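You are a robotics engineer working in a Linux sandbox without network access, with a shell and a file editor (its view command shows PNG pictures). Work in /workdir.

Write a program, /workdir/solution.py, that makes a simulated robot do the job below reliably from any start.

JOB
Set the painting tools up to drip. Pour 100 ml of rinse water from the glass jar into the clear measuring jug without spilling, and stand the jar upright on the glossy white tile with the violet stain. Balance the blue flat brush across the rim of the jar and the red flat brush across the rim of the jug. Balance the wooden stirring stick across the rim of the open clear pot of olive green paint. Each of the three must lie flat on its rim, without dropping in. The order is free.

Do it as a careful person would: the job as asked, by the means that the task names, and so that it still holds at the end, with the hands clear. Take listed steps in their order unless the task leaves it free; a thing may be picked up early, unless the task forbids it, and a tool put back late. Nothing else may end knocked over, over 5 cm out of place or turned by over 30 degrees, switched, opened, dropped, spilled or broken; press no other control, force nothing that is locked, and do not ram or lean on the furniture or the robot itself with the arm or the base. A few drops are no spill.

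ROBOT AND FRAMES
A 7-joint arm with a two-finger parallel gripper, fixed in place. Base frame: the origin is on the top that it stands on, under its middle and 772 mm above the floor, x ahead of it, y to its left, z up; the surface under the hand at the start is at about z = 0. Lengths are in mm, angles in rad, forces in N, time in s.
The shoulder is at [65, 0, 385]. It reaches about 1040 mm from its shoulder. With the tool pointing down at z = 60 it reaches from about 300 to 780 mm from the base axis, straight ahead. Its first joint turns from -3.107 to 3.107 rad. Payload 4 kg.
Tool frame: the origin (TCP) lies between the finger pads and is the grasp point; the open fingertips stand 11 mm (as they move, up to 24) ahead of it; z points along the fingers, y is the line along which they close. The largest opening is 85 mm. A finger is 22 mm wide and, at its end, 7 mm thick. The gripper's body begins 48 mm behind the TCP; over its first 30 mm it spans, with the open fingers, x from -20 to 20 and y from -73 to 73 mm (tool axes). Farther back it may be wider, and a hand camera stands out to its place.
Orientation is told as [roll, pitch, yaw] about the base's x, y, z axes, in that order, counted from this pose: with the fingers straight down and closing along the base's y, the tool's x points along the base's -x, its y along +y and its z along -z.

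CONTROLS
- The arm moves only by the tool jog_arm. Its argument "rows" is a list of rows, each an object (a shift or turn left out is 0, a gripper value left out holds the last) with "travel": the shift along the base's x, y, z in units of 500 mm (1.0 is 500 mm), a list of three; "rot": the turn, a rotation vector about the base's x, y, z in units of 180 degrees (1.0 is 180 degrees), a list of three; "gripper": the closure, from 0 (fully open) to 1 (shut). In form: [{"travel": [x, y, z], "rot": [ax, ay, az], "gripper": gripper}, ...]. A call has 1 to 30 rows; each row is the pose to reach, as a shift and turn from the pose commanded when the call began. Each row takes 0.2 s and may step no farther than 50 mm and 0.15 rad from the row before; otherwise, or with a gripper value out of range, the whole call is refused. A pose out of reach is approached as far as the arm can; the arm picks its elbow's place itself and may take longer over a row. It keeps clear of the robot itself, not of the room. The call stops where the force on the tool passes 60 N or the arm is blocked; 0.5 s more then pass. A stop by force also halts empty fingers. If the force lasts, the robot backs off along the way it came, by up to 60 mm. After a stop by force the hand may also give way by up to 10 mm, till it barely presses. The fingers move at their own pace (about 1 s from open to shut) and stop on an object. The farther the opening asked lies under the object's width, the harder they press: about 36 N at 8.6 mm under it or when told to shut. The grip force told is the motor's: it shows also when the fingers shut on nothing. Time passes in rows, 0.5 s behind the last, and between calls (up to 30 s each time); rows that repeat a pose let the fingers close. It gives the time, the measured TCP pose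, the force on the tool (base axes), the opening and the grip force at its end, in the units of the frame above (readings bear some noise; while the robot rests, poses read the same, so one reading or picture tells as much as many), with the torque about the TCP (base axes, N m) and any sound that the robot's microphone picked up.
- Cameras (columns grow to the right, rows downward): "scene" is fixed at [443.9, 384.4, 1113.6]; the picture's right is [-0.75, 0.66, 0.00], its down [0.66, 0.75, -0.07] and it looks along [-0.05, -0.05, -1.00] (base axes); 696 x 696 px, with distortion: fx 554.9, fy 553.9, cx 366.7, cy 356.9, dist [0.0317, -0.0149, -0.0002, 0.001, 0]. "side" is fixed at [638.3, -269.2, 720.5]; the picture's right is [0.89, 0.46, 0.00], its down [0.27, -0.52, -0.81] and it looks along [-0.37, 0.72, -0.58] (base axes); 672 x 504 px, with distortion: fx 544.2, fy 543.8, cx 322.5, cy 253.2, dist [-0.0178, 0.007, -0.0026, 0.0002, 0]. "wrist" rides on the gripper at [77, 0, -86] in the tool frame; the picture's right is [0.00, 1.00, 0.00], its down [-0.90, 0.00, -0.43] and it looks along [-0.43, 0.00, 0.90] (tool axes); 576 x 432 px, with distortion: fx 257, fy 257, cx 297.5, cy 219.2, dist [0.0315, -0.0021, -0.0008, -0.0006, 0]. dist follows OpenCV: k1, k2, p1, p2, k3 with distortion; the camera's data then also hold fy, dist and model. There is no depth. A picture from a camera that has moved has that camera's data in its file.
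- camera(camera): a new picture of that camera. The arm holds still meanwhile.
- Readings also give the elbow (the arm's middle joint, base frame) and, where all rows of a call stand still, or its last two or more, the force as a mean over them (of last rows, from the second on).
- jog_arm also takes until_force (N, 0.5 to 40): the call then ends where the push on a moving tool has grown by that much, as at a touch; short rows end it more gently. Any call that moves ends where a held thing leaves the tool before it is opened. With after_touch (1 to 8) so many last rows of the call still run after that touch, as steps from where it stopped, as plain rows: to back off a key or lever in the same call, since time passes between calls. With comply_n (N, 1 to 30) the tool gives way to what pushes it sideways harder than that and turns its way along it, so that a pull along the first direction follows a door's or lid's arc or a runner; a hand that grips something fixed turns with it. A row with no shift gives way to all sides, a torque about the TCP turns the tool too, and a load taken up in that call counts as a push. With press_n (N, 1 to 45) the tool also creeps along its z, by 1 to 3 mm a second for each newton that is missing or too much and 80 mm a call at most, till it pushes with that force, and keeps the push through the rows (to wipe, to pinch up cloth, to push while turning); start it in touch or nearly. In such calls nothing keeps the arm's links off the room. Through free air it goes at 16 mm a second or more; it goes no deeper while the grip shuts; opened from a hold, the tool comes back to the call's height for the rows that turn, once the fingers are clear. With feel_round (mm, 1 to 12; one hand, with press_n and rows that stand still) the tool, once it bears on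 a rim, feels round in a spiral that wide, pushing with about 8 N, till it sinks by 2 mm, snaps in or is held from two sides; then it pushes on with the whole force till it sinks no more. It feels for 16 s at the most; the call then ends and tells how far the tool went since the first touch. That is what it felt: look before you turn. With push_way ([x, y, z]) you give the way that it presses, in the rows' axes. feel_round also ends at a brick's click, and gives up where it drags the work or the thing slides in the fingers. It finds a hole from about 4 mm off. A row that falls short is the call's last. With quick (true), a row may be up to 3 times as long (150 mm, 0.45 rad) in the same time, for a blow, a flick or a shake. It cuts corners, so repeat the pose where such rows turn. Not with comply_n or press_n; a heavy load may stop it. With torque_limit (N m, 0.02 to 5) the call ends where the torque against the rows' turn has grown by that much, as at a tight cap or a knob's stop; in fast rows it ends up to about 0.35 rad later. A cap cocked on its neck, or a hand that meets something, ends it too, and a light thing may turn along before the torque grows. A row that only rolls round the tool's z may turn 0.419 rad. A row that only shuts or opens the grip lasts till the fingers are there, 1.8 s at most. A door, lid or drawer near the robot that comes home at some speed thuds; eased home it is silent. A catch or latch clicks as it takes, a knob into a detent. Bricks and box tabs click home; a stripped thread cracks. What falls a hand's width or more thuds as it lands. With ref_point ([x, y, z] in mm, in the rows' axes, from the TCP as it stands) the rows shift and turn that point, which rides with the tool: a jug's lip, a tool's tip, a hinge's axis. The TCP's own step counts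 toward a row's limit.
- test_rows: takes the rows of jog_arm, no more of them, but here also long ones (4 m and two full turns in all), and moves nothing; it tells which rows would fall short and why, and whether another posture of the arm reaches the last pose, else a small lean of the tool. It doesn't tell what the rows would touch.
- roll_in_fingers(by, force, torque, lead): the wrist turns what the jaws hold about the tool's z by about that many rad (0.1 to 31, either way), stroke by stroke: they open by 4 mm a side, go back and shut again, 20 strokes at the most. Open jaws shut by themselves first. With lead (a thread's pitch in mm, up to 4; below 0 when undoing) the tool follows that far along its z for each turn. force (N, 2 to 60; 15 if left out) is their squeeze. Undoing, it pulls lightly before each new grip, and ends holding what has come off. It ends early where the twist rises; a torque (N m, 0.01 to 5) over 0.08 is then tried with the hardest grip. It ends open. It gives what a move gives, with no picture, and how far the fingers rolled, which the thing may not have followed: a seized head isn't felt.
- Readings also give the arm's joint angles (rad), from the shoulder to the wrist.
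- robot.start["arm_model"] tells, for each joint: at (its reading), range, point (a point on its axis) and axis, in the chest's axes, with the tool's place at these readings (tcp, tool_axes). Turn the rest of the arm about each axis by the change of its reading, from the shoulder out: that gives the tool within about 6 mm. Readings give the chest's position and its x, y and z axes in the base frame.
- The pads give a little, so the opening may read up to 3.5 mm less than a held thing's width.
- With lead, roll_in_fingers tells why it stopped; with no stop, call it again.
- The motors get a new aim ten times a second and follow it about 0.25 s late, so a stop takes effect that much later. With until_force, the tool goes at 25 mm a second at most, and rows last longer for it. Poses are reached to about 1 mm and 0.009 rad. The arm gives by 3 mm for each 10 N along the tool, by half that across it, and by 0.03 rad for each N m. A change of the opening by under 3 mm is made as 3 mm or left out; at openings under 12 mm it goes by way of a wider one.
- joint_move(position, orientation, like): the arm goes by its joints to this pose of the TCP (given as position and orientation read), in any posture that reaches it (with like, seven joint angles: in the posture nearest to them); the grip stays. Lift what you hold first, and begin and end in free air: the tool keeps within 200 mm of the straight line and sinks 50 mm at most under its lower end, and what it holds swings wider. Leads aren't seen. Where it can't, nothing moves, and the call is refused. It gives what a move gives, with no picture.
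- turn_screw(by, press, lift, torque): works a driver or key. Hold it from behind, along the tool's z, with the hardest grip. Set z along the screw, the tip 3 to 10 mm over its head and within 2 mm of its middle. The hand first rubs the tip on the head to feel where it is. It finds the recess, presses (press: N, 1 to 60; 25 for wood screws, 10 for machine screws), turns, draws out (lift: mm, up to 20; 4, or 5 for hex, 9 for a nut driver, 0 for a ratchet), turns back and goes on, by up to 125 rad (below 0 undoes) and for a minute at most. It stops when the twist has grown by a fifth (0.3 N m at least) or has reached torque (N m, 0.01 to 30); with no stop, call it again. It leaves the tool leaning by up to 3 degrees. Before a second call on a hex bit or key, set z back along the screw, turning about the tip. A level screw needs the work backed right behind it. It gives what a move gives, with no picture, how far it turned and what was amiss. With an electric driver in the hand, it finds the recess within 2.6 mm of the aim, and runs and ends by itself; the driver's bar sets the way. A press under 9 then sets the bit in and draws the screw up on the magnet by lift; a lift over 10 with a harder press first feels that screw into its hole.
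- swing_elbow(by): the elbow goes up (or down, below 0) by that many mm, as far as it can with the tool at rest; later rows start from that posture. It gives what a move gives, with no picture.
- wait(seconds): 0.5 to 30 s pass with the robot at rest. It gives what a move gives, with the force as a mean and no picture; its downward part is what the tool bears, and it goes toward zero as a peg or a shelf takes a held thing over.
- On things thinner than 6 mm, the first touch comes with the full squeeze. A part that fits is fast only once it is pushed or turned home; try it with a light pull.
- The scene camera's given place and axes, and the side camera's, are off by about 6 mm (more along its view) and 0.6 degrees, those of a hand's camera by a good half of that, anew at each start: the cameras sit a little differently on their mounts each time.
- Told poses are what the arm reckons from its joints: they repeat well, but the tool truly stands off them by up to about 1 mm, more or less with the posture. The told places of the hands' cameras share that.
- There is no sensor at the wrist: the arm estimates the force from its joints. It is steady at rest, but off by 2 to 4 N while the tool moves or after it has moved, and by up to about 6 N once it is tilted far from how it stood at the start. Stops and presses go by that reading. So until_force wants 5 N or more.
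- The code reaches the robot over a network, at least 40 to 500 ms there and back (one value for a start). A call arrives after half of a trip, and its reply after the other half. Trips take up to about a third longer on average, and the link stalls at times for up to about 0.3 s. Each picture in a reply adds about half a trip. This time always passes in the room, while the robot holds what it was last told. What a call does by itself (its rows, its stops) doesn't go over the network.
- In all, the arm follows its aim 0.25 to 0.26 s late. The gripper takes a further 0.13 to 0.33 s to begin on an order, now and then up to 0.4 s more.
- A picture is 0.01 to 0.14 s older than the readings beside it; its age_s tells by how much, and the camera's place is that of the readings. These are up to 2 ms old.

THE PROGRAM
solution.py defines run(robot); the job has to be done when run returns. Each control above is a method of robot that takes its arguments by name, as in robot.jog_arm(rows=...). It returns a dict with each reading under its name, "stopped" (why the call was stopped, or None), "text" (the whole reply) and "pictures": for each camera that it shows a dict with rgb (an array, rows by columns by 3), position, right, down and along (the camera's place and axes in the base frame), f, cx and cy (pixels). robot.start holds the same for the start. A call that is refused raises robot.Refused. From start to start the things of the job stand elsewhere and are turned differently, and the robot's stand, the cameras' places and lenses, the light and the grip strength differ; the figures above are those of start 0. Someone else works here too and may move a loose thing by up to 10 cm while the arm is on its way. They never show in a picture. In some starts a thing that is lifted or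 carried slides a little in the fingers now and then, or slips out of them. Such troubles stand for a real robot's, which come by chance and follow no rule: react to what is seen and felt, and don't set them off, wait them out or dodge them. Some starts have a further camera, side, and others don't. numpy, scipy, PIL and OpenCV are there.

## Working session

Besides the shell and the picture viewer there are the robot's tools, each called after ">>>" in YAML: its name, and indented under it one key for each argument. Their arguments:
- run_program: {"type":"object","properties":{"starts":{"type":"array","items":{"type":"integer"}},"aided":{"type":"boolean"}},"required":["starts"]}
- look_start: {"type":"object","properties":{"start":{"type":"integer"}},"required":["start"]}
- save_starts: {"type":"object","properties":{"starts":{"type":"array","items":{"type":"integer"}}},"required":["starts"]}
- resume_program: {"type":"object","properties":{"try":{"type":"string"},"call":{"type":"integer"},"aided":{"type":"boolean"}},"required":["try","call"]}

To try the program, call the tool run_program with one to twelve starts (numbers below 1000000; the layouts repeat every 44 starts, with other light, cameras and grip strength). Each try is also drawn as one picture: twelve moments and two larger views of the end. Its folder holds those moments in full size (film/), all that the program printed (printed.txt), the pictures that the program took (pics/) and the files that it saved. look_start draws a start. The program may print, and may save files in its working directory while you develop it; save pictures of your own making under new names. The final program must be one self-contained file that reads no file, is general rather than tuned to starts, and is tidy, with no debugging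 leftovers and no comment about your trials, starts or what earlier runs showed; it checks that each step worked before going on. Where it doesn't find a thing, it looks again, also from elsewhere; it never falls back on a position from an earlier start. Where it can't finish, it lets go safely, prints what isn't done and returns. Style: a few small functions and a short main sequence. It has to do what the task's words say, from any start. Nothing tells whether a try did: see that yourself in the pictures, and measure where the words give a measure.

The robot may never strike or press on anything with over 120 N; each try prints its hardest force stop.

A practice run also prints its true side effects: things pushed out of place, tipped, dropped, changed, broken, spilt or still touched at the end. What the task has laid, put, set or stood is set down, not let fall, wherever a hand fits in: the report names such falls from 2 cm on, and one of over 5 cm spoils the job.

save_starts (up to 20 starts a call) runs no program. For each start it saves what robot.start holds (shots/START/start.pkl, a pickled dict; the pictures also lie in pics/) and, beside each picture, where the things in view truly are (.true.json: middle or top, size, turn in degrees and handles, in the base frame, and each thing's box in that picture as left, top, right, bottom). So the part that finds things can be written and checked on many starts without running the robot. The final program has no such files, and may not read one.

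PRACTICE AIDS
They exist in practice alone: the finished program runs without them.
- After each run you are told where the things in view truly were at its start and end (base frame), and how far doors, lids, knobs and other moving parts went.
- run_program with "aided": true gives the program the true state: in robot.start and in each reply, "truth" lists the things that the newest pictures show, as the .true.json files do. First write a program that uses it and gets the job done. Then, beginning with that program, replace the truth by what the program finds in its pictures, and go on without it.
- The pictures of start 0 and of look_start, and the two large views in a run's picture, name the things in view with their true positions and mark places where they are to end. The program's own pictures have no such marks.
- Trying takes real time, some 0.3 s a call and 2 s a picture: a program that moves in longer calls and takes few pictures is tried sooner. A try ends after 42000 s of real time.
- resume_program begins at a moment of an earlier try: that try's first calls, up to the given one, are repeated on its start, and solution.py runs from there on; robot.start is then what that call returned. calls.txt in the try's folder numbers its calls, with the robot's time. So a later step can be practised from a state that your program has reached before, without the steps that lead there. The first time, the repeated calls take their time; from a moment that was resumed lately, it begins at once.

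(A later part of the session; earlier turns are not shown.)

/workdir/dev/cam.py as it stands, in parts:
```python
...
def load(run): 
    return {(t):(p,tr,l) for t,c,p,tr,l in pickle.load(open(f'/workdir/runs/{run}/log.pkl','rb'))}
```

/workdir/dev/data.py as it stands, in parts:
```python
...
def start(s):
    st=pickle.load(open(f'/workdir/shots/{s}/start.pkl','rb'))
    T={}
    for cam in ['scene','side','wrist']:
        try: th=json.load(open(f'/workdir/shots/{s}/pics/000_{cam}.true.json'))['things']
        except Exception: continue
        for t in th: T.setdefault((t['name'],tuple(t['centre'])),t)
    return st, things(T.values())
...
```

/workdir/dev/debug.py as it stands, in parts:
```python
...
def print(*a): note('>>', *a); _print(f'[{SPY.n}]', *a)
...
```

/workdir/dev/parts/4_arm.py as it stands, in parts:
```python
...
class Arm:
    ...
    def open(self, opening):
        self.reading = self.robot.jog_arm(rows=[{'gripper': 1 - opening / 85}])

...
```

```bash
cd /workdir; cat dev/parts/4_arm.py dev/parts/5_jar.py
```

```text
# ---------------------------------------------------------------- the robot and what it knows

CAMERA = np.array([77., 0., -86.])
FINGERS_DOWN = np.array([-1, 1, -1])


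class Arm:
    """The robot, the pose last commanded, and what it holds: a name, and the tool's pose in that thing's frame."""

    def __init__(self, robot):
        self.robot, self.reading = robot, robot.start
        self.pose = self.measured()
        self.held = self.grip = self.taken_at = None
        self.camera_shift = np.zeros(3)

    def measured(self):
        axes = Rotation.from_euler('xyz', self.reading['orientation']).as_matrix() * FINGERS_DOWN
        return Pose(np.array(self.reading['position'], float), axes)

    def rows(self, poses):
        return [{'travel': ((pose.place - self.pose.place) / 500).tolist(),
                 'rot': (rotation(self.pose, pose) / np.pi).tolist()} for pose in poses]

    def reaches(self, poses):
        """Whether the arm can go through these poses from its posture."""
        some = poses[::-int(np.ceil(len(poses) / 30))][::-1]
        return 'fall short' not in self.robot.test_rows(rows=self.rows(some))['text']

    def follow(self, poses, **feel):
        """Goes through the poses; tells whether a touch that was asked for ended the move."""
        for first in range(0, len(poses), 30):
            part = poses[first:first + 30]
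            self.reading = self.robot.jog_arm(rows=self.rows(part), **feel)
            stopped = self.reading['stopped']
            if stopped or 'out of reach' in self.reading['text']:
                self.pose = self.measured()
                if feel and 'as was asked' in str(stopped):
                    return True
                raise Trouble(stopped or 'a pose is out of reach')
            self.pose = part[-1]
        return False

    def go(self, pose, step=40., **feel):
        return pose is not self.pose and self.follow(line(self.pose, pose, step), **feel)

    def way(self, goal):
        """The poses up, over everything and down to a goal; straight there if it is at hand."""
        if apart(self.pose, goal) < 25 and angle(self.pose, goal) < .3:
            return line(self.pose, goal)
        start, end = overhead(self.pose, CARRY_HEIGHT), overhead(goal, CARRY_HEIGHT)
        return line(self.pose, start)[:-1] + [start] * (start is not self.pose) + arc(start, end)[:-1] + [end] + (
            line(end, goal) if end is not goal else [])

    def swing(self, pose, like):
        """Goes by the joints, into the posture that is best for another pose; tells whether there was such a way."""
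        orientation = Rotation.from_matrix(pose.axes * FINGERS_DOWN).as_euler('xyz')
        try:
            self.reading = self.robot.joint_move(position=pose.place.tolist(), orientation=orientation.tolist(),
                                                 like=posture(like)[1].tolist())
        except self.robot.Refused:
            return False
        self.pose = self.measured() if self.reading['stopped'] else pose
        if self.reading['stopped']:
            raise Trouble(self.reading['stopped'])
        return True

    def swing_over(self, goal):
        """Swings to a pose over the goal, if need be by way of an easy one."""
        self.rise()
        above, toward = overhead(goal, TRAVEL_HEIGHT), bearing(self.pose.place + goal.place)
        easy = Pose(SHOULDER + 500 * level(toward), tool_axes(toward, 80 * DEGREE))
        return self.swing(above, goal) or self.swing(easy, easy) and self.swing(above, goal)

    def travel(self, *goals):
        """Goes to the first goal that it can get to: row by row if that is near, or if it holds the jar."""
        for goal in goals:
            near = apart(self.pose, goal) < 250 and angle(self.pose, goal) < .6
            if not (self.held == 'jar' or near and self.reaches(self.way(goal))) and self.swing_over(goal):
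                return self.go(goal)
            if self.reaches(self.way(goal)):
                return self.follow(self.way(goal))
        raise Trouble('the arm finds no way there')

    def rise(self):
        self.go(overhead(self.pose, CARRY_HEIGHT if self.held == 'jar' else TRAVEL_HEIGHT))

    def lower(self, goal, expected):
        """Goes gently down to a pose, or to a touch on the last `expected` mm; tells whether it touched."""
        for force in (6, 10):
            early = goal.moved(expected * UP)
            if not self.go(early, step=5, until_force=force) or self.pose.place[2] < early.place[2] + 2:
                return self.go(goal, step=1, until_force=6)
        raise Trouble('something is in the way')

    def open(self, opening):
        self.reading = self.robot.jog_arm(rows=[{'gripper': 1 - opening / 85}])

    def close(self, name, grip):
        self.open(0)
        if not self.holds(name):
            raise Trouble(f'the fingers have missed the {name}')
        self.held, self.grip, self.taken_at = name, grip, self.pose

    def wait(self, seconds):
        self.reading = self.robot.wait(seconds=seconds)

    def holds(self, name):
        low, high = (73, 83) if name == 'jar' else (8, 22)
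        return low < self.reading['finger_gap'] < high

    def look(self, settle=.5):
        self.wait(settle)
        if self.held and not self.holds(self.held):
            raise Trouble(f'the {self.held} has slipped out of the fingers')
        return view_of(self.robot.camera(camera='wrist')['pictures']['wrist'], self.pose.axes @ self.camera_shift)


class Bench:
    """Where the things were last seen, and how much water the jar held."""

    def __init__(self, robot):
        self.arm = Arm(robot)
        self.things, self.clutter, self.wide_views, self.detours = {}, {}, [], cycle((0, 140, -140))
        self.view = self.middle = self.water_before = self.water = self.skew = None

    def obstacles(self, *but):
        return np.array(STAND + [
            (*pose.points([start, 0, 0])[:2], *pose.points([end, 0, 0])[:2], radius, pose.place[2] + TOP[name])
            for name, pose in self.things.items() if name not in but for start, end, radius in BULK[name]], float)

    def is_tile(self, pose):
        """A white square is the tile if it lies where that was, or if any picture shows the stain on it."""
        return ('tile' in self.things and apart(pose, self.things['tile']) < 130
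                or any(find('stain', view, pose, 40) for view in [self.view, *self.wide_views]))

    def sight(self, name, near, reach=130, share=1.):
        """Looks for a thing from here, and notes its pose if it is seen."""
        self.view = self.arm.look()
        pose = find(name, self.view, near, reach, share)
        if not pose or name == 'tile' and not self.is_tile(pose):
            return False
        self.things[name], self.clutter[name] = pose, clutter(self.view, pose.place) if name in SEAT else []
        return True

    def in_place(self, name):
        """Whether a thing that is partly hidden by the hand is still where it was seen."""
        self.view = self.arm.look()
        pose = find(name, self.view, self.things[name], 110, share=.5)
        return bool(pose) and apart(pose, self.things[name]) < 7

    def viewpoints(self, target, height=230, like=None):
        """Poses from which the camera sees a point past what is held, the easiest and steepest first."""
        held = self.arm.held
        gaze = (-.12, 0, 1) if held == 'jar' else (-.25, .42, 1) if held else (-.25, 0, 1)
        pitches = JAR_PITCH + np.linspace(0, safe_tilt(self.water), 4) if held == 'jar' else np.arange(40, 80, 12) * DEGREE
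        options = []
        for heading, pitch in product(bearing(target) + np.arange(-120, 121, 30) * DEGREE, pitches):
            axes = tool_axes(heading, pitch)
            ray, offset = axes @ gaze / np.linalg.norm(gaze), axes @ CAMERA
            lowest = max(height, CARRY_HEIGHT) if held == 'jar' else height
            pose = Pose(target - offset + ray * (lowest + offset[2] - target[2]) / ray[2], axes)
            cost = effort([pose], hand_balls(85), np.array(STAND)) + 4 * (1 + ray[2])
            options.append((cost + (angle(pose, like) if like else 0), pose))
        return ranked(options)

    def inspect(self, name, near, reach=130, looks=3, like=None):
        """Looks for a thing round a pose, from one side after another."""
        poses, eyes = self.viewpoints(near.place + TOP[name] * UP, like=like), []
        for _ in range(looks):
            self.arm.travel(*poses)
            if self.sight(name, near, reach):
                return True
            eyes.append(self.view['camera'].place)
            poses.sort(key=lambda pose: -min(110, *np.linalg.norm(eyes - pose.points(CAMERA), axis=1)))
        return False

    def overview(self):
        """Takes wide pictures of the bench, by the scene camera and from two high poses that differ each time."""
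        views = [view_of(self.arm.robot.camera(camera='scene')['pictures']['scene'])]
        camera, aside = views[0]['camera'], next(self.detours)
        middle = camera.place - camera.axes[:, 2] * camera.place[2] / camera.axes[2, 2]
        self.middle = upright(middle, bearing(middle))
        for ahead in (-170, 170):
            self.arm.travel(*self.viewpoints(self.middle.points([ahead, aside, 0]), 430))
            views.append(self.arm.look())
        self.wide_views = views

    def search(self, name):
        """Looks closely at the likeliest places in the wide pictures until it finds the thing."""
        matches = [match for view in self.wide_views for match in islice(sightings(name, view, self.middle, 650, 2), 4)]
        places = ranked((-score, pose) for score, pose in matches if self.viewpoints(pose.place + TOP[name] * UP))
        for _ in range(4):
            if places and self.inspect(name, places[0], 60, looks=2):
                return
            places = [pose for pose in places if apart(pose, places[0]) > 60]
        raise Trouble(f'the {name} is not found')

    def refind(self, name, like=None):
        if not self.inspect(name, self.things[name], like=like):
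            self.overview()
            self.search(name)

    def best_way(self, name, ways):
        """The cheapest of the ways to a thing. ways() yields (cost, poses); the first pose is gone to from above."""
        arm = self.arm
        balls = held_balls(arm.held, arm.grip) if arm.held else hand_balls(85 if name == 'jar' else ROD_OPENING)
        obstacles = np.vstack([self.obstacles(name, arm.held), *self.clutter[name]])
        options = ((cost + .2 * angle(arm.pose, way[0]) + effort([overhead(way[0], CARRY_HEIGHT)] + way, balls, obstacles), way)
                   for cost, way in ways())
        for way in ranked(options):
            if arm.held != 'jar' or arm.reaches(arm.way(way[0]) + way[1:]):
                return way
        raise Trouble(f'there is no free way to the {name}')

    def approach(self, name, ways):
        """Looks at a thing from above, and again after the first two poses of the way to it; gives the rest of that way."""
        for again in range(5):
            before = self.things[name]
            self.refind(name, like=self.best_way(name, ways)[0])
            way = self.best_way(name, ways)
            self.arm.travel(way[0])
            self.arm.follow(line(way[0], way[1], 20, .07))
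            if self.in_place(name) or again and apart(before, self.things[name]) < 5:
                return way[2:]
            self.arm.follow(line(way[1], way[0], 20, .07))
        raise Trouble(f'the {name} does not stay in its place')

    def put_down(self, goal):
        """Sets the held thing down with the tool at this pose: the jar by touch, a rod just over its support."""
        arm, name = self.arm, self.arm.held
        if not arm.lower(goal.moved((-14 if name == 'jar' else 1) * UP), 18 if name == 'jar' else 5) and name == 'jar':
            raise Trouble('the jar has not touched down')
        if not arm.holds(name):
            raise Trouble(f'the {name} has slipped out of the fingers')
        rest = goal @ arm.grip.inverse()
        arm.open(85 if name == 'jar' else arm.reading['finger_gap'] + 14)
        self.things[name], arm.held = upright(rest.place, rest.heading), None
        arm.go(arm.pose.moved(60 * UP).back(30), step=15)
        arm.open(85)


# ---------------------------------------------------------------- the jar

JAR_GRIP = Pose(np.array([-4., 0., 72.]), tool_axes(0., JAR_PITCH))
HEADINGS = np.arange(-120, 121, 15) * DEGREE
LIP_LEAD = 22
STILL_HEAD, POUR_HEAD = 2.9, 4.5


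def tilt_for(water, head):
    """The tilt at which the jar keeps this much water, with its surface so many mm over the lip."""
    across = np.linspace(-1, 1, 201)

    def kept(tilt):
        depth = (JAR_MOUTH - JAR_BORE * across) * np.tan(tilt) - head / np.cos(tilt)
        return volume(np.average(np.clip(depth, 0, JAR_DEPTH), weights=np.sqrt(1 - across ** 2)))

    return brentq(lambda tilt: kept(tilt) - np.clip(water, 20, 330), 0, 89 * DEGREE)


def volume(depth):
    """The water in the jar when its surface is this far under the rim."""
    return np.pi * JAR_BORE ** 2 * (JAR_DEPTH - depth) / 1000


def safe_tilt(water):
    return np.clip(tilt_for(water, STILL_HEAD) - 22 * DEGREE, 0, 30 * DEGREE)


def calibrate(bench):
    """Finds how the wrist camera sits on its mount, by looking at the jar's rim from three sides."""
    arm, jar, equations, rims = bench.arm, bench.things['jar'], [], []
    for heading in bearing(jar.place) + np.array([-90, 0, 90]) * DEGREE:
        arm.travel(*bench.viewpoints(jar.place + TOP['jar'] * UP, like=Pose(jar.place, tool_axes(heading, 76 * DEGREE))))
        if not bench.sight('jar', jar):
            bench.refind('jar')
            raise Trouble('the jar has moved')
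        rims.append(jar_rim(bench.view, bench.things['jar']) - TOP['jar'] * UP)
        equations.append(np.hstack([np.eye(3, 2), -arm.pose.axes]))
    solution = np.linalg.lstsq(np.vstack(equations), np.hstack(rims), rcond=None)[0]
    if abs((equations @ solution - rims)[:, :2]).max() > 2.5:
        raise Trouble('the views of the jar do not agree')
    arm.camera_shift = arm.camera_shift + solution[2:]


def gauge(bench):
    """Measures the water in the held jar, and how the jar sits in the fingers."""
    arm = bench.arm
    view, tool = arm.look(settle=1.5), arm.measured()
    rim = jar_rim(view, tool @ arm.grip.inverse())
    axis = rim - water_surface(view, rim)
    bench.water, axis = volume(np.linalg.norm(axis)), axis / np.linalg.norm(axis)
    if bench.skew is None:
        bench.skew = (axis - UP) @ tool.axes
    axes = turn(np.cross(UP, axis - tool.axes @ bench.skew)) @ turn(tool.heading * UP)
    arm.grip = Pose(rim - TOP['jar'] * axes[:, 2], axes).inverse() @ tool


def has_slid(bench):
    jar = bench.arm.measured() @ bench.arm.grip.inverse()
    return np.linalg.norm(jar_rim(bench.view, jar) - jar.points(TOP['jar'] * UP)) > 1.5


def take_jar(bench):
    arm = bench.arm

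    def ways():
        jar = bench.things['jar']
        for heading in bearing(jar.place) + HEADINGS:
            grasp = upright(jar.place, heading) @ JAR_GRIP
            yield 0, [grasp.moved(100 * UP - 30 * level(heading)), grasp.moved(54 * UP - 15 * level(heading)), grasp]

    arm.open(85)
    grasp, = bench.approach('jar', ways)
    jar, camera = bench.things['jar'], bench.view['camera'].place
    ray = jar_rim(bench.view, jar) - camera
    shift = camera + ray * (jar.place[2] + TOP['jar'] - camera[2]) / ray[2] - TOP['jar'] * UP - jar.place
    arm.go(arm.pose.moved(shift))
    if arm.go(grasp.moved(shift), step=5, until_force=9):
        raise Trouble('the fingers have met the jar')
    arm.close('jar', JAR_GRIP)
    bench.skew = None
    gauge(bench)
    bench.water_before = bench.water_before or bench.water
    arm.rise()


def tilted(arm, jug, heading, side, tilt, gap):
    """The tool's pose with the jar tilted over the jug, everything held a gap higher than its rim."""
    toward = level(heading + side)
    axes = turn(tilt * np.cross(UP, toward)) @ turn(heading * UP)
    lip = axes @ (JAR_MOUTH * level(side) + TOP['jar'] * UP)
    jar = Pose(jug.place + LIP_LEAD * toward - lip, axes)
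    balls = hand_balls(80)
    lowest = min(jar.points(ring(40))[:, 2].min(), ((jar @ arm.grip).points(balls[:, :3])[:, 2] - balls[:, 3]).min())
    return (jar @ arm.grip).moved((TOP['jug'] + gap - lowest) * UP)


def pour_once(bench, amount):
    """Tilts the jar just so far, and so long, that the amount runs into the jug."""
    arm = bench.arm
    start = tilt_for(bench.water, STILL_HEAD) - 10 * DEGREE
    end = tilt_for(bench.water - amount, np.interp(amount, [0, 50], [STILL_HEAD, POUR_HEAD]))
    tilts = [*np.arange(end, start, -2.5 * DEGREE)[::-1], *[end] * 3, *end - np.arange(1, 6) * 7 * DEGREE]

    def ways():
        jug = bench.things['jug']
        for heading, side in product(bearing(jug.place) + HEADINGS, np.arange(-90, 91, 15) * DEGREE):
            if posture(tilted(arm, jug, heading, side, end, 8))[0] < np.inf:
                yield side ** 2, [tilted(arm, jug, heading, side, tilts[-1], 25)] + [
                    tilted(arm, jug, heading, side, tilt, 8) for tilt in tilts]

    way = bench.approach('jug', ways)
    if not has_slid(bench):
        arm.follow(way)


def right_jar(arm):
    """Turns the held jar upright, at carrying height."""
    lean = np.cross((arm.pose @ arm.grip.inverse()).axes[:, 2], UP)
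    vector = lean * np.arcsin(np.linalg.norm(lean)) / (np.linalg.norm(lean) + 1e-9)
    straight = Pose(arm.pose.place * [1, 1, 0] + min(arm.pose.place[2], CARRY_HEIGHT - 2) * UP, turn(vector) @ arm.pose.axes)
    arm.go(overhead(straight, CARRY_HEIGHT))


def pour(bench):
    if not bench.arm.held:
        take_jar(bench)
    for _ in range(5):
        gauge(bench)
        missing = AMOUNT - (bench.water_before - bench.water)
        if missing < 6:
            print(f'poured {AMOUNT - missing:.0f} ml')
            return
        pour_once(bench, missing)
        right_jar(bench.arm)
    raise Trouble('too little water has run out')


def jar_is_on_tile(bench):
    jar, tile = bench.things['jar'], bench.things['tile']
    if bench.arm.held or jar.place[2] < 4:
        return False
    bench.refind('jar')
    if not bench.sight('tile', tile):
        bench.refind('tile')
    return abs(bench.things['tile'].inverse().points(bench.things['jar'].place)[:2]).max() < 38


def stand_jar(bench):
    arm = bench.arm

    def ways():
        tile = bench.things['tile']
        toward = bearing(tile.place)
        for heading, short in product(toward + HEADINGS, range(0, 33, 4)):
            goal = upright(tile.place + TOP['tile'] * UP - short * level(toward), heading) @ arm.grip
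            yield (short / 15) ** 2, [goal.moved(60 * UP), goal.moved(25 * UP), goal]

    if jar_is_on_tile(bench):
        return
    if not arm.held:
        take_jar(bench)
    bench.put_down(bench.approach('tile', ways)[-1])
    if not jar_is_on_tile(bench):
        raise Trouble('the jar does not stand on the tile')
```

```bash
cd /workdir; cat dev/parts/6_rods.py dev/parts/7_main.py; cat dev/debug.py dev/logs.py dev/trial_spill.py dev/edit.py dev/calls.py
```

```text
# ---------------------------------------------------------------- the brushes and the stick

def rod_grips(name):
    """Yields (cost, the tool's pose in the rod's frame), with the fingertips on the surface under it."""
    places, leans = ((0, 15, -15, 30, -30), (0,)) if name == 'stick' else ((15, 0, -15), (0, 10, -10, 20, -20))
    for pitch, heading, lean, along in product((90, 75, 60, 50, 42, 35), (0, np.pi), leans, places):
        axes = turn(lean * DEGREE * level(0.)) @ tool_axes(heading, pitch * DEGREE)
        fingertip = axes @ [-11 * (pitch < 90), 0, 23.5]
        cost = ((90 - pitch) / (30 if name == 'stick' else 50)) ** 2 + abs(lean) / 12 + ((along - places[0]) / 25) ** 2
        yield cost, Pose(along * level(0.) - fingertip, axes)


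def ways_to_lay(bench, name, vessel, grip):
    """Yields (cost, poses) for each direction in which the rod can lie across the vessel, best clear of a spout."""
    stand = bench.things[vessel]
    for heading in np.arange(0, 360, 15) * DEGREE:
        goal = upright(stand.place + TOP[vessel] * UP - SEAT[name] * level(heading), heading) @ grip
        on_spout = vessel == 'jug' and abs(np.sin(heading - stand.heading)) < .55
        yield 1. * on_spout, [goal.moved(60 * UP), goal.moved(25 * UP), goal]


def take_rod(bench, name, vessel):
    arm = bench.arm

    def laying(grip):
        balls, obstacles = held_balls(name, grip), bench.obstacles(name, vessel)
        return min(cost + effort(way[-1:], balls, obstacles) for cost, way in ways_to_lay(bench, name, vessel, grip))

    grips = [(cost + laying(grip), grip) for cost, grip in rod_grips(name)]

    def ways():
        for cost, grip in grips:
            grasp = bench.things[name] @ grip
            yield cost, [grasp.moved(30 * UP).back(70), grasp.moved(30 * UP), grasp]

    arm.open(ROD_OPENING)
    grasp, = bench.approach(name, ways)
    if not arm.lower(grasp.moved(-14 * UP), 20):
        raise Trouble('the fingers have not met the bench')
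    arm.go(arm.pose.moved((0 if name == 'stick' else 1) * UP))
    arm.close(name, bench.things[name].inverse() @ arm.pose)
    arm.go(arm.pose.moved(70 * UP), step=15)


def lies_across(bench, name, vessel):
    rod = bench.things[name]
    if bench.arm.held or rod.place[2] < TOP[vessel] - 10:
        return False
    if bench.inspect(name, rod, reach=20) and bench.sight(vessel, bench.things[vessel], share=.6):
        offset = bench.things[name].inverse().points(bench.things[vessel].place)
        if np.hypot(offset[0] - SEAT[name], offset[1]) < 18:
            return True
    bench.overview()
    bench.search(name)
    return False


def balance(bench, name, vessel):
    arm = bench.arm
    if lies_across(bench, name, vessel):
        return
    if not arm.held:
        take_rod(bench, name, vessel)
    bench.put_down(bench.approach(vessel, lambda: ways_to_lay(bench, name, vessel, arm.grip))[-1])
    if not lies_across(bench, name, vessel):
        raise Trouble(f'the {name} does not lie across the {vessel}')


# ---------------------------------------------------------------- the job

def survey(bench):
    bench.arm.open(85)
    bench.overview()
    bench.search('jar')
    calibrate(bench)
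    for name in ('jug', 'pot', 'stick', 'red', 'blue', 'tile'):
        bench.search(name)


def recover(bench):
    """Notes whether the held thing is lost, and brings the hand up."""
    arm = bench.arm
    arm.wait(.5)
    if arm.held and not arm.holds(arm.held):
        arm.held = None
    if arm.held == 'jar':
        right_jar(arm)
    elif not arm.held:
        arm.open(max(arm.reading['finger_gap'], ROD_OPENING) if arm.reading['finger_gap'] < 60 else 85)
    arm.rise()


def put_back(bench):
    if bench.arm.held:
        bench.arm.travel(bench.arm.taken_at.moved(30 * UP))
        bench.put_down(bench.arm.taken_at)


def attempt(bench, step, *names):
    """Tries a step up to three times; tells whether it has worked."""
    failures = Trouble, bench.arm.robot.Refused
    for _ in range(3):
        try:
            step(bench, *names)
            return True
        except failures as trouble:
            print(f'{step.__name__}: {trouble}')
            with suppress(*failures):
                recover(bench)
    return False


def run(robot):
    bench = Bench(robot)
    if not attempt(bench, survey):
        print('not done: nothing of the job, since the things are not all found')
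        return
    undone = [] if attempt(bench, pour) else ['100 ml in the jug']
    steps = {'the jar on the tile': (stand_jar,),
             'the blue brush across the jar': (balance, 'blue', 'jar'),
             'the stick across the pot': (balance, 'stick', 'pot'),
             'the red brush across the jug': (balance, 'red', 'jug')}
    # The second pass finds each step done, unless a later one has disturbed it.
    for goal, step in [*steps.items()] * 2:
        if goal not in undone and not attempt(bench, *step):
            undone.append(goal)
            attempt(bench, put_back)
    attempt(bench, recover)
    print('not done: ' + ', '.join(undone) if undone else 'done')


# ======== development only
import pickle, time, traceback
np.set_printoptions(precision=1, suppress=True)
LOG = []
TRACE = []
_print = print
def note(*a): TRACE.append(' '.join(str(x) for x in a)); open('trace.txt', 'a').write(TRACE[-1] + '\n')
def print(*a): note('>>', *a); _print(f'[{SPY.n}]', *a)
class Spy:
    def __init__(s, robot): s._r = robot; s.start = robot.start; s.Refused = robot.Refused; s.n = 0; s.t = 0
    def __getattr__(s, k):
        f = getattr(s._r, k)
        def call(**kw):
            s.n += 1
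            try: r = f(**kw)
            except s.Refused as e: note('   REFUSED', k, e); raise
            s.t = r.get('time', s.t)
            if k == 'camera': LOG.append(dict(kind='pic', n=s.n, cam=kw['camera'], pic=r['pictures'][kw['camera']], truth=r.get('truth')))
            elif k == 'test_rows':
                if 'fall short' in r['text']: note('   short:', r['text'][:200])
            else:
                LOG.append(dict(kind=k, n=s.n, kw=kw, r={a: b for a, b in r.items() if a not in ('pictures',)}))
                if r['stopped'] or 'out of reach' in r['text']: note(f'   [{s.n}] {k} stopped', str(r['stopped'])[:45], r['position'], r['contact_force'])
            return r
        return call
def spy(owner, name, show):
    f = getattr(owner, name) if isinstance(owner, type) else globals()[name]
    def g(*a, **k):
        r = f(*a, **k); note(f'[{SPY.n} {SPY.t:.0f}s]', name, show(r, *a, **k)); return r
    g.__name__ = name
    setattr(owner, name, g) if isinstance(owner, type) else globals().__setitem__(name, g)
def pp(p): return None if p is None else f'{p.place} h{np.degrees(p.heading):.0f}'
def tp(p): return f'{p.place} az{np.degrees(np.arctan2(*(p.axes[:, 2] + .01 * p.axes[:, 0])[1::-1])):.0f} pitch{np.degrees(np.arcsin(-p.axes[2, 2].clip(-1, 1))):.0f} roll{np.degrees(np.arcsin(p.axes[2, 1])):.0f}'
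def _find(r, name, view, near, reach, share=1.):
    sc, p = next(sightings(name, view, r or next(sightings(name, view, near, reach))[1], 12, swing=6, swing_step=1))
    if name != 'stain': LOG.append(dict(kind='find', name=name, near=(near.place, near.heading), reach=reach, share=share, cam=view['camera'].place, got=r and (r.place, r.heading), score=sc))
    return f'{name} {sc:.2f} share {share} {"" if r else "NONE"} {pp(p)} off {apart(p, near):.0f}'
spy(None, 'find', _find)
spy(None, 'calibrate', lambda r, b: b.arm.camera_shift)
spy(None, 'gauge', lambda r, b: f'water {b.water:.1f} grip {tp(b.arm.grip)} exact pitch {np.degrees(np.arcsin(-b.arm.grip.axes[2, 2])):.2f} roll {np.degrees(np.arcsin(b.arm.grip.axes[2, 1])):.2f} skew {np.degrees(b.skew)}')
spy(None, 'has_slid', lambda r, b: r)
spy(Bench, 'approach', lambda r, b, name, ways: f'{name} -> {tp(r[-1])} q{np.array(b.arm.reading["joint angles"])}')
spy(Arm, 'close', lambda r, a, name, grip: f'{name} gap {a.reading["finger_gap"]} grip {tp(grip)} q{np.array(a.reading["joint angles"])}')
spy(Arm, 'lower', lambda r, a, goal, e: f'touch {r} at {a.pose.place[2] - goal.place[2]:.1f} over goal, F {a.reading["contact_force"]}')
_run = run
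def run(robot):
    global SPY
    SPY = Spy(robot); t0 = time.time()
    LOG.append(dict(kind='start', truth=robot.start.get('truth')))
    try: (globals().get('trial') or _run)(SPY)
    except Exception: print(traceback.format_exc())
    finally:
        print(f'real {time.time() - t0:.0f} s, cpu {time.process_time():.0f} s'); pickle.dump(LOG, open('log.pkl', 'wb'))
def _tilted(r, bench, amount):
    return f'amount {amount:.1f} water {bench.water:.1f} end {np.degrees(tilt_for(bench.water - amount, np.interp(amount, [0, 50], [STILL_HEAD, POUR_HEAD]))):.1f}'
spy(None, 'pour_once', _tilted)
import sys, pickle, glob, numpy as np, cv2
sys.path[:0]=['/workdir','/workdir/dev']
import importlib, types
S=types.ModuleType('S'); sys.modules['S']=S
exec(compile(''.join(open(f).read() for f in sorted(glob.glob('/workdir/dev/parts/*.py'))),'parts','exec'),S.__dict__)
from data import things, start
np.set_printoptions(precision=1,suppress=True,linewidth=160)
def log(run):
    d=glob.glob(f'/workdir/runs/{int(run):03d}_start*')[0] if str(run).isdigit() else run
    return pickle.load(open(d+'/log.pkl','rb'))
def finds(L):
    """(find entry, view, truth list)"""
    pic=None
    for e in L:
        if e['kind']=='pic': pic=e
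        if e['kind']=='find':
            v=S.view_of(pic['pic']); v['camera']=S.Pose(e['cam'],v['camera'].axes)
            yield e,v,pic['truth']
def bgr(v): return (v['rgb'][...,::-1]*255).astype(np.uint8).copy()
def trial(robot):
    if abs(robot.start['position'][0] - 59.4) > .5 or abs(robot.start['position'][1] - 455.7) > .5: return _run(robot)
    bench = Bench(robot); arm = bench.arm
    arm.open(85); bench.overview(); bench.search('jar'); calibrate(bench); bench.search('jug'); bench.search('pot')
    take_jar(bench); gauge(bench)
    spot = upright([480, 250, 0]); heading = bearing(spot.place)
    for amount in (100,):
        start = tilt_for(bench.water, STILL_HEAD) - 10 * DEGREE; end = tilt_for(bench.water - amount, POUR_HEAD)
        tilts = [*np.arange(end, start, -2.5 * DEGREE)[::-1], *[end] * 3, *end - np.arange(1, 6) * 7 * DEGREE]
        way = [tilted(arm, spot, heading, 0., t, 8) for t in tilts]
        arm.travel(way[-1]); arm.follow(line(way[-1], way[0], 20, .07)); arm.wait(1); arm.follow(way[1:])
        right_jar(arm); gauge(bench); gauge(bench)
    arm.travel(arm.taken_at.moved(30 * UP)); arm.lower(arm.taken_at.moved(-14 * UP), 18); gauge(bench); gauge(bench); arm.open(85)
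def sub(f,a,b):
    f='/workdir/dev/'+(f if '.' in f else 'parts/'+[x for x in __import__('os').listdir('/workdir/dev/parts') if x.startswith(f)][0])
    s=open(f).read(); assert s.count(a)==1,(f,a,s.count(a)); open(f,'w').write(s.replace(a,b))
import sys; sys.path.insert(0,'/workdir/dev')
from logs import *
r,s,a,b=map(int,sys.argv[1:5])
for e in log(f'/workdir/runs/{r:03d}_start{s}'):
    if e['kind'] in('jog_arm','joint_move') and a<=e['n']<=b:
        r=e['r']; rows=e['kw'].get('rows',[{}])
        print(e['n'],e['kind'][:3],len(rows),'d',np.array(rows[-1].get('travel',[0,0,0]))*500,'rot',np.array(rows[-1].get('rot',[0,0,0]))*180,'at',r['position'],np.degrees(r['orientation']).round(0),'F',r['contact_force'],'q',np.array(r['joint angles']).round(1),'el',np.array(r['elbow']).round(0),str(r['stopped'])[:40] if r['stopped'] else '', 'OOR' if 'out of reach' in r['text'] else '')
```

```bash
cd /workdir; ls runs; cat runs/013_start22/trace.txt | tail -40; python dev/calls.py 13 22 75 110
```

```text
004_start0
005_start34
006_start34
007_start0
008_start34
009_start0
010_start0
011_start0
011_start1
011_start20
011_start22
011_start3
011_start34
012_start0
012_start1
012_start20
012_start22
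012_start3
012_start34
013_start0
013_start1
013_start20
013_start22
013_start3
013_start33
013_start34
013_start7
[239 374s] lower touch True at 14.5 over goal, F [-1.0, 1.2, 1.2]
[241 376s] close blue gap 13.9 grip [10.3 -0.  27. ] az-179 pitch75 roll-0 q[ 1.   1.3  0.   0.8 -0.   0.7 -0.1]
[247 382s] find jar 0.61 share 1.0  [617.4 464.2   1.1] h25 off 4
[253 387s] find jar 0.28 share 0.5  [621.4 463.2   1.1] h25 off 4
[253 387s] approach jar -> [618.6 465.5 128.1] az46 pitch75 roll-0 q[ 0.7  1.1 -0.   1.  -0.   0.8  0.1]
[255 390s] lower touch False at 0.0 over goal, F [0.3, 1.4, 1.6]
[263 398s] find blue 0.77 share 1.0  [628.9 470.7 101.1] h-136 off 4
[265 400s] find jar 0.53 share 0.6  [618.4 462.2   1.1] h25 off 2
[271 410s] find stick 0.67 share 1.0  [304.6 529.    0. ] h-45 off 1
[277 417s] find stick 0.64 share 0.5  [305.6 529.    0. ] h-45 off 1
[277 417s] approach stick -> [304.6 529.   23.5] az135 pitch90 roll0 q[ 1.1  1.1 -0.1  1.3  0.1  0.8  1.2]
   [279] jog_arm stopped stopped in row 10: the force on the tool chan [304.7, 529.5, 23.6] [-0.5, 0.6, 2.2]
[279 422s] lower touch True at 14.1 over goal, F [-0.5, 0.6, 2.2]
[281 425s] close stick gap 18.0 grip [-0.3  0.4 23.6] az169 pitch90 roll0 q[ 1.1  1.1 -0.1  1.3  0.1  0.7  1.2]
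[287 431s] find pot 0.90 share 1.0  [410.6 490.    0. ] h42 off 1
[293 436s] find pot 0.25 share 0.5  [410.6 490.    0. ] h42 off 0
[293 436s] approach pot -> [410.7 490.5  77.6] az124 pitch90 roll0 q[ 0.9  1.  -0.1  1.2  0.1  0.9  1.4]
[295 440s] lower touch False at 0.0 over goal, F [-1.0, 1.1, 1.6]
[303 453s] find stick 0.51 share 1.0  [408.6 491.   54. ] h-45 off 2
[305 455s] find pot 0.47 share 0.6  [409.6 491.    0. ] h42 off 1
[311 463s] find red 0.77 share 1.0  [455.6 650.    0. ] h-137 off 1
[317 470s] find red 0.78 share 0.5  [454.6 647.    0. ] h-137 off 3
[317 470s] approach red -> [453.9 636.4  24. ] az94 pitch65 roll-20 q[ 0.8  1.2 -0.2  1.  -0.2  0.6  0. ]
   [319] jog_arm stopped stopped in row 7: the force on the tool chang [453.4, 635.7, 30.9] [-1.6, -1.7, 2.5]
[319 475s] lower touch True at 20.9 over goal, F [-1.6, -1.7, 2.5]
[321 477s] close red gap 12.5 grip [11.3  9.  31.9] az-129 pitch66 roll-20 q[ 0.8  1.3 -0.2  1.  -0.2  0.6  0. ]
[327 487s] find jug 0.49 share 1.0  [433.6 290.    0. ] h34 off 2
[333 494s] find jug 0.37 share 0.5  [431.6 290.    0. ] h-90 off 2
[333 494s] approach jug -> [440.7 281.5 176.9] az126 pitch66 roll-20 q[ 0.1  0.8 -0.4  1.7 -0.2  0.9  0.9]
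[335 499s] lower touch False at 0.0 over goal, F [0.1, 0.6, 1.3]
[343 507s] find red 0.76 share 1.0  [433.9 291.8 145. ] h-105 off 3
[345 509s] find jug 0.42 share 0.6  [432.6 290.    0. ] h34 off 1
[350 518s] find blue 0.77 share 1.0  [628.9 470.7 101.1] h-136 off 0
[352 519s] find jar 0.55 share 0.6  [619.4 462.2   1.1] h25 off 1
[357 524s] find stick 0.43 share 1.0  [409.6 491.   54. ] h-45 off 1
[359 526s] find pot 0.46 share 0.6  [409.6 491.    0. ] h42 off 0
[364 532s] find red 0.70 share 1.0  [433.9 292.8 145. ] h-105 off 1
[366 534s] find jug 0.42 share 0.6  [431.6 290.    0. ] h34 off 1
>> not done: the jar on the tile
>> real 2296 s, cpu 119 s
75 jog 1 d [0 0 0] rot [0 0 0] at [611.4, 460.8, 72.2] [   0.   55. -155.] F [-1.8, 2.3, 3.1] q [ 1.2  1.2  0.6  1.7 -0.2 -0.5 -0.6] el [213. 370. 515.]  
78 jog 5 d [  0.   0. 178.] rot [0. 0. 0.] at [610.9, 460.3, 250.0] [   0.   55. -155.] F [0.6, 1.8, -4.5] q [ 1.2  0.9  0.6  1.8 -0.  -0.2 -0.5] el [176. 297. 659.]  
83 jog 10 d [-283.  -185.2    0. ] rot [ -8.5  28.9 -16.6] at [327.9, 275.1, 249.7] [   0.   25. -172.] F [0.4, 0.7, -4.2] q [ 1.4  0.3  0.4  2.3  0.6  0.4 -1.4] el [ 84. 117. 788.]  
87 jog 6 d [-51.4  77.    0. ] rot [ -2.5 -20.1 -29.7] at [276.7, 352.6, 249.6] [  0.  45. 158.] F [0.9, 1.0, -4.8] q [ 1.8  0.7  0.4  1.9  0.6  1.  -2.3] el [ -3. 255. 714.]  
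92 jog 6 d [128.6 -56.4   3.5] rot [ 6.4 25.5 14.9] at [405.8, 296.6, 254.0] [  0.  19. 173.] F [-0.4, 1.7, -4.8] q [ 0.9  0.4  0.   1.9  0.4  0.7 -1.4] el [168. 134. 769.]  
93 jog 3 d [  0.5  -0.1 -19.4] rot [1.2 9.9 0. ] at [406.1, 295.5, 234.0] [  0.   9. 173.] F [-0.3, 0.1, -2.9] q [ 0.7  0.5 -0.1  1.8  0.2  0.7 -1.1] el [212. 127. 756.]  
96 jog 3 d [-0.5  0.1 19.4] rot [-1.2 -9.9 -0. ] at [405.9, 296.5, 253.3] [  0.  19. 173.] F [-0.1, -0.6, -6.1] q [ 0.9  0.4  0.   1.9  0.4  0.7 -1.3] el [169. 134. 768.]  
99 jog 3 d [-71.7  33.6  -3.5] rot [ -1.4  -6.1 -15. ] at [333.7, 329.3, 250.7] [ -0.  25. 158.] F [0.8, 0.1, -5.5] q [ 1.5  0.5  0.4  1.9  0.4  0.8 -1.8] el [ 88. 196. 756.]  
103 jog 6 d [-6.3 92.3  0. ] rot [-12.1 -16.2 -29.7] at [327.7, 421.9, 250.2] [  0.  45. 128.] F [0.4, 0.5, -3.8] q [ 1.6  1.   0.5  1.2  0.2  1.5 -2.2] el [ 62. 352. 616.]  
108 jog 6 d [  84.9 -114.2    3.5] rot [18.3 18.9 14.6] at [412.6, 307.9, 254.2] [  0.  19. 143.] F [-0.3, 0.8, -3.3] q [ 1.2  0.5  0.4  1.7  0.2  0.9 -1.6] el [152. 201. 743.]  
109 jog 3 d [  0.4  -0.3 -19.4] rot [6. 8. 0.] at [412.5, 307.7, 233.3] [  0.   9. 143.] F [-0.4, -0.3, -3.0] q [ 1.   0.6  0.2  1.7  0.   0.8 -1.4] el [189. 184. 741.]  
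```

```bash
cd /workdir; python - <<'E'
import pickle
s=pickle.load(open('shots/0/start.pkl','rb'))
print(s.keys()); print(s['arm_model']); print(s['text'])
E
```

```text
dict_keys(['stopped', 'text', 'time', 'position', 'orientation', 'contact_force', 'torque', 'finger_gap', 'finger_force', 'joint angles', 'elbow', 'chest position', 'chest axes', 'pictures', 'arm_model'])
{'at': [1.50063, 0.36739, -0.10001, 1.43169, 0.03665, 1.3446, 1.53886], 'range': [[-3.05433, 3.05433], [-2.19911, 2.19911], [-3.05433, 3.05433], [0.03491, 2.53073], [-3.05433, 3.05433], [-2.04204, 2.04204], [-3.05433, 3.05433]], 'point': [[60.0, 0.0, -128.3], [65.4, -0.4, 0.0], [77.0, 74.5, 196.4], [75.9, 149.8, 393.0], [63.2, 352.6, 346.4], [59.7, 455.8, 322.6], [59.5, 455.7, 155.2]], 'axis': [[0.0, 0.0, 1.0], [-0.9975, 0.07, 0.0], [-0.0251, -0.3582, -0.9333], [-0.9991, -0.0233, 0.0359], [0.0307, -0.974, 0.2245], [-0.9995, -0.0315, 0.0001], [0.0001, 0.0003, 1.0]], 'slides': [False, False, False, False, False, False, False], 'tcp': [59.5, 455.7, 13.1], 'tool_axes': [[-1.0, 0.0004, 0.0001], [0.0004, 1.0, -0.0003], [-0.0001, -0.0003, -1.0]]}
time: 0.0
position: [59.4, 455.7, 397.8]
orientation: [0.0, 0.0, 0.0]
contact_force: [0.0, 0.0, 0.0]
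torque: [0.0, 0.0, 0.0]
finger_gap: 85.3
finger_force: 0.1
joint angles: [1.501, 0.367, -0.099, 1.431, 0.037, 1.344, 1.539]
elbow: [75.9, 150.0, 778.0]
chest position: [0.1, -0.1, 384.9]
chest axes: [[1.0, -0.0002, 0.0], [0.0002, 1.0, 0.0], [0.0, 0.0, 1.0]]
```

```bash
cd /workdir; python dev/calls.py 13 22 110 215 | cut -c1-230; grep -n "tile\|>>" runs/013_start22/trace.txt | head -30
```

```text
112 jog 18 d [-0.4  0.3  2.4] rot [-6. -8. -0.] at [412.4, 308.2, 236.8] [  0.  19. 143.] F [0.2, 1.4, -4.4] q [ 1.2  0.6  0.4  1.7  0.2  0.8 -1.6] el [156. 211. 736.]  
113 jog 6 d [ 0.   0.  13.5] rot [-21.8 -29.   -0. ] at [412.5, 308.4, 250.2] [ -0.  55. 143.] F [0.4, -0.7, -3.9] q [ 1.7  0.9  0.7  1.7  0.5  1.  -2.2] el [ 36. 325. 651.]  
118 jog 5 d [-77.6  21.9   0. ] rot [14.9 26.2 14.7] at [334.9, 329.7, 250.1] [  0.  25. 158.] F [0.3, -0.4, -3.8] q [ 1.5  0.5  0.4  1.9  0.4  0.8 -1.8] el [ 85. 199. 755.]  
122 jog 6 d [-6.2 92.4  0. ] rot [-12.2 -16.2 -29.7] at [328.8, 422.4, 249.7] [ -0.  45. 128.] F [0.9, -0.1, -3.1] q [ 1.6  1.   0.5  1.2  0.2  1.5 -2.2] el [ 57. 353. 615.]  
127 jog 6 d [  83.4 -114.     4.1] rot [17.3 17.7 14.3] at [412.3, 307.6, 254.9] [ -0.  21. 143.] F [-0.5, 1.9, -4.1] q [ 1.2  0.6  0.4  1.7  0.2  0.9 -1.7] el [143. 209. 741.]  
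128 jog 6 d [  2.5  -1.9 -25.1] rot [13.5 18.  -0. ] at [414.6, 306.8, 229.3] [  0.  -2. 143.] F [0.0, 0.2, -4.0] q [ 0.8  0.6  0.2  1.7 -0.2  0.9 -1.2] el [225. 160. 737.]  
131 jog 6 d [-2.5  1.9 25.1] rot [-13.5 -18.    0. ] at [412.4, 307.3, 254.3] [  0.  20. 142.] F [0.3, 2.2, -4.2] q [ 1.2  0.6  0.4  1.7  0.2  0.9 -1.6] el [145. 208. 740.]  
134 jog 3 d [-77.2  21.6  -4.1] rot [-2.2 -4.1 15.4] at [334.7, 330.2, 250.6] [  0.  25. 158.] F [1.6, 0.4, -3.6] q [ 1.5  0.5  0.4  1.9  0.4  0.8 -1.8] el [ 87. 198. 755.]  
138 jog 6 d [-6.2 92.4  0. ] rot [-12.2 -16.2 -29.7] at [328.9, 422.4, 249.7] [ -0.  45. 128.] F [-0.2, -0.4, -3.1] q [ 1.6  1.   0.5  1.2  0.2  1.5 -2.2] el [ 58. 353. 614.]  
143 jog 6 d [  83.4 -114.     4.1] rot [17.3 17.7 14.3] at [411.9, 308.0, 254.0] [ -0.  21. 142.] F [-0.4, 1.3, -2.9] q [ 1.2  0.6  0.4  1.7  0.2  0.9 -1.7] el [143. 208. 741.]  
144 jog 6 d [  2.5  -1.9 -25.1] rot [13.5 18.  -0. ] at [415.0, 306.2, 228.6] [  1.  -2. 143.] F [-0.2, 0.8, -2.4] q [ 0.8  0.6  0.2  1.7 -0.2  0.9 -1.2] el [226. 161. 737.]  
147 jog 13 d [-2.5  1.9  8.1] rot [-13.5 -18.    0. ] at [412.2, 307.9, 237.3] [  0.  20. 143.] F [0.3, 0.0, -3.1] q [ 1.2  0.6  0.4  1.8  0.2  0.8 -1.7] el [148. 218. 734.]  
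148 jog 6 d [ 0.   0.  12.9] rot [-21.1 -28.1  -0. ] at [412.2, 308.4, 250.8] [ -0.  55. 142.] F [-0.9, 1.2, -3.3] q [ 1.7  0.9  0.7  1.7  0.5  1.  -2.2] el [ 31. 327. 648.]  
153 jog 5 d [-77.2  21.6   0. ] rot [15.  26.7 15.1] at [335.1, 329.4, 250.3] [  0.  25. 158.] F [1.6, 0.3, -2.9] q [ 1.5  0.5  0.4  1.9  0.3  0.8 -1.7] el [ 82. 200. 754.]  
157 jog 6 d [-6.2 92.4  0. ] rot [-12.2 -16.2 -29.7] at [328.7, 422.7, 250.1] [  0.  45. 128.] F [0.6, -1.0, -2.8] q [ 1.6  1.   0.6  1.2  0.2  1.5 -2.2] el [ 54. 354. 612.]  
162 jog 6 d [  83.3 -113.8    4.2] rot [17.4 17.3 15.1] at [411.7, 308.2, 254.2] [ -1.  21. 143.] F [1.3, 1.7, -2.2] q [ 1.2  0.6  0.4  1.7  0.2  0.9 -1.6] el [140. 209. 741.]  
163 jog 7 d [  3.1  -2.3 -26.5] rot [15. 20. -0.] at [415.5, 306.1, 227.2] [ -1.  -4. 143.] F [-1.0, 0.7, -2.1] q [ 0.8  0.6  0.2  1.7 -0.2  0.9 -1.1] el [232. 155. 737.]  
166 jog 12 d [-3.1  2.3  9.5] rot [-15. -20.   0.] at [412.1, 308.3, 236.6] [ -0.  20. 143.] F [-0.8, -0.1, -3.0] q [ 1.2  0.6  0.4  1.8  0.2  0.8 -1.6] el [144. 219. 734.]  
167 jog 6 d [ 0.   0.  12.8] rot [-21.  -27.9  -0. ] at [412.1, 309.0, 249.9] [ -1.  55. 143.] F [1.2, 1.5, -2.7] q [ 1.7  0.9  0.7  1.7  0.5  0.9 -2.1] el [ 23. 329. 645.]  
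172 jog 5 d [-77.1  21.5   0. ] rot [14.8 26.7 14.3] at [334.8, 330.2, 250.2] [ -0.  25. 158.] F [-0.2, 0.9, -4.7] q [ 1.5  0.5  0.5  1.9  0.3  0.8 -1.7] el [ 78. 202. 753.]  
176 jog 6 d [-6.2 92.4  0. ] rot [-12.2 -16.2 -29.7] at [328.1, 422.7, 250.0] [ -0.  45. 128.] F [0.5, -0.1, -3.8] q [ 1.6  1.   0.6  1.2  0.2  1.5 -2.1] el [ 49. 354. 612.]  
181 jog 6 d [  83.2 -114.     3.5] rot [17.  17.  14.8] at [411.5, 307.6, 252.9] [ -0.  21. 143.] F [1.0, 1.3, -3.9] q [ 1.3  0.6  0.5  1.7  0.2  0.9 -1.6] el [134. 216. 738.]  
182 jog 7 d [  2.8  -2.1 -26.5] rot [15. 20. -0.] at [415.1, 306.5, 227.0] [ -0.  -4. 143.] F [0.4, 1.1, -2.6] q [ 0.8  0.6  0.2  1.7 -0.2  0.9 -1.1] el [227. 160. 736.]  
185 jog 12 d [-2.8  2.1  9.5] rot [-15. -20.   0.] at [411.5, 308.4, 237.1] [ -0.  21. 143.] F [-1.2, 1.1, -4.4] q [ 1.3  0.6  0.5  1.8  0.2  0.8 -1.6] el [138. 225. 732.]  
186 jog 6 d [ 0.   0.  13.5] rot [-21.  -27.9   0. ] at [412.1, 308.7, 250.9] [ -1.  56. 143.] F [-0.3, 0.7, -2.0] q [ 1.7  0.9  0.8  1.7  0.5  0.9 -2.1] el [ 18. 332. 640.]  
191 jog 15 d [246.6 200.3   0. ] rot [-1.  22.6 76.3] at [658.5, 509.2, 250.2] [  -0.   35. -140.] F [-1.4, 1.7, -4.0] q [ 0.5  0.9 -0.4  1.1  0.5  0.5 -0.4] el [351. 168. 639.]  
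196 jog 8 d [ 138.6  121.6 -111.1] rot [ 13.5 -15.5   0.3] at [783.2, 620.4, 80.1] [  -1.   52. -140.] F [0.5, 1.2, -1.5] q [ 0.7  1.6 -0.3  0.4  0.5  0.3 -0.3] el [398. 250. 391.] stopped in row 8: the arm was blocked; t 
198 jog 5 d [  0.    0.  169.9] rot [ 2.  -2.7 -0. ] at [757.8, 601.3, 96.0] [  -1.   46. -140.] F [1.2, 2.5, 2.8] q [ 0.6  1.4 -0.3  0.6  0.5  0.3 -0.3] el [398. 243. 444.] stopped in row 5: the arm was blocked; t 
201 jog 8 d [-99.  -91.9 154. ] rot [-8.1  8.1 -0.1] at [656.8, 509.6, 244.0] [  -0.   35. -140.] F [-0.2, 0.6, -3.5] q [ 0.6  0.9 -0.3  1.2  0.5  0.5 -0.3] el [346. 174. 639.]  
206 jog 8 d [ 136.4  118.1 -111.1] rot [ 13.5 -15.5   0.2] at [781.4, 618.3, 81.8] [  -1.   52. -140.] F [-0.7, 1.8, -2.3] q [ 0.7  1.5 -0.3  0.5  0.5  0.2 -0.2] el [397. 251. 400.] stopped in row 8: the arm was blocked; t 
208 jog 5 d [  0.    0.  168.2] rot [ 2.  -2.5 -0. ] at [758.3, 601.0, 102.8] [  -2.   47. -140.] F [1.9, 3.7, 2.0] q [ 0.6  1.4 -0.2  0.6  0.4  0.3 -0.2] el [397. 243. 450.] stopped in row 5: the arm was blocked; t 
211 jog 8 d [-98.6 -91.5 147.2] rot [-8.4  8.1 -0.2] at [655.5, 506.9, 234.8] [   0.   35. -139.] F [-1.0, 1.7, -1.5] q [ 0.6  0.9 -0.3  1.2  0.4  0.5 -0.3] el [345. 178. 638.]  
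11:[60 108s] find tile 0.44 share 1.0  [814.6 641.    0. ] h24 off 5
53:>> poured 96 ml
54:[193 307s] find tile 0.60 share 1.0  [814.6 642.    0. ] h24 off 1
56:>> stand_jar: stopped in row 8: the arm was blocked; the commanded pose is now the measured one
58:[203 319s] find tile 0.60 share 1.0  [815.6 642.    0. ] h24 off 1
60:>> stand_jar: stopped in row 8: the arm was blocked; the commanded pose is now the measured one
62:[213 330s] find tile 0.54 share 1.0  [815.6 641.    0. ] h24 off 1
64:>> stand_jar: stopped in row 8: the arm was blocked; the commanded pose is now the measured one
111:>> not done: the jar on the tile
112:>> real 2296 s, cpu 119 s
```

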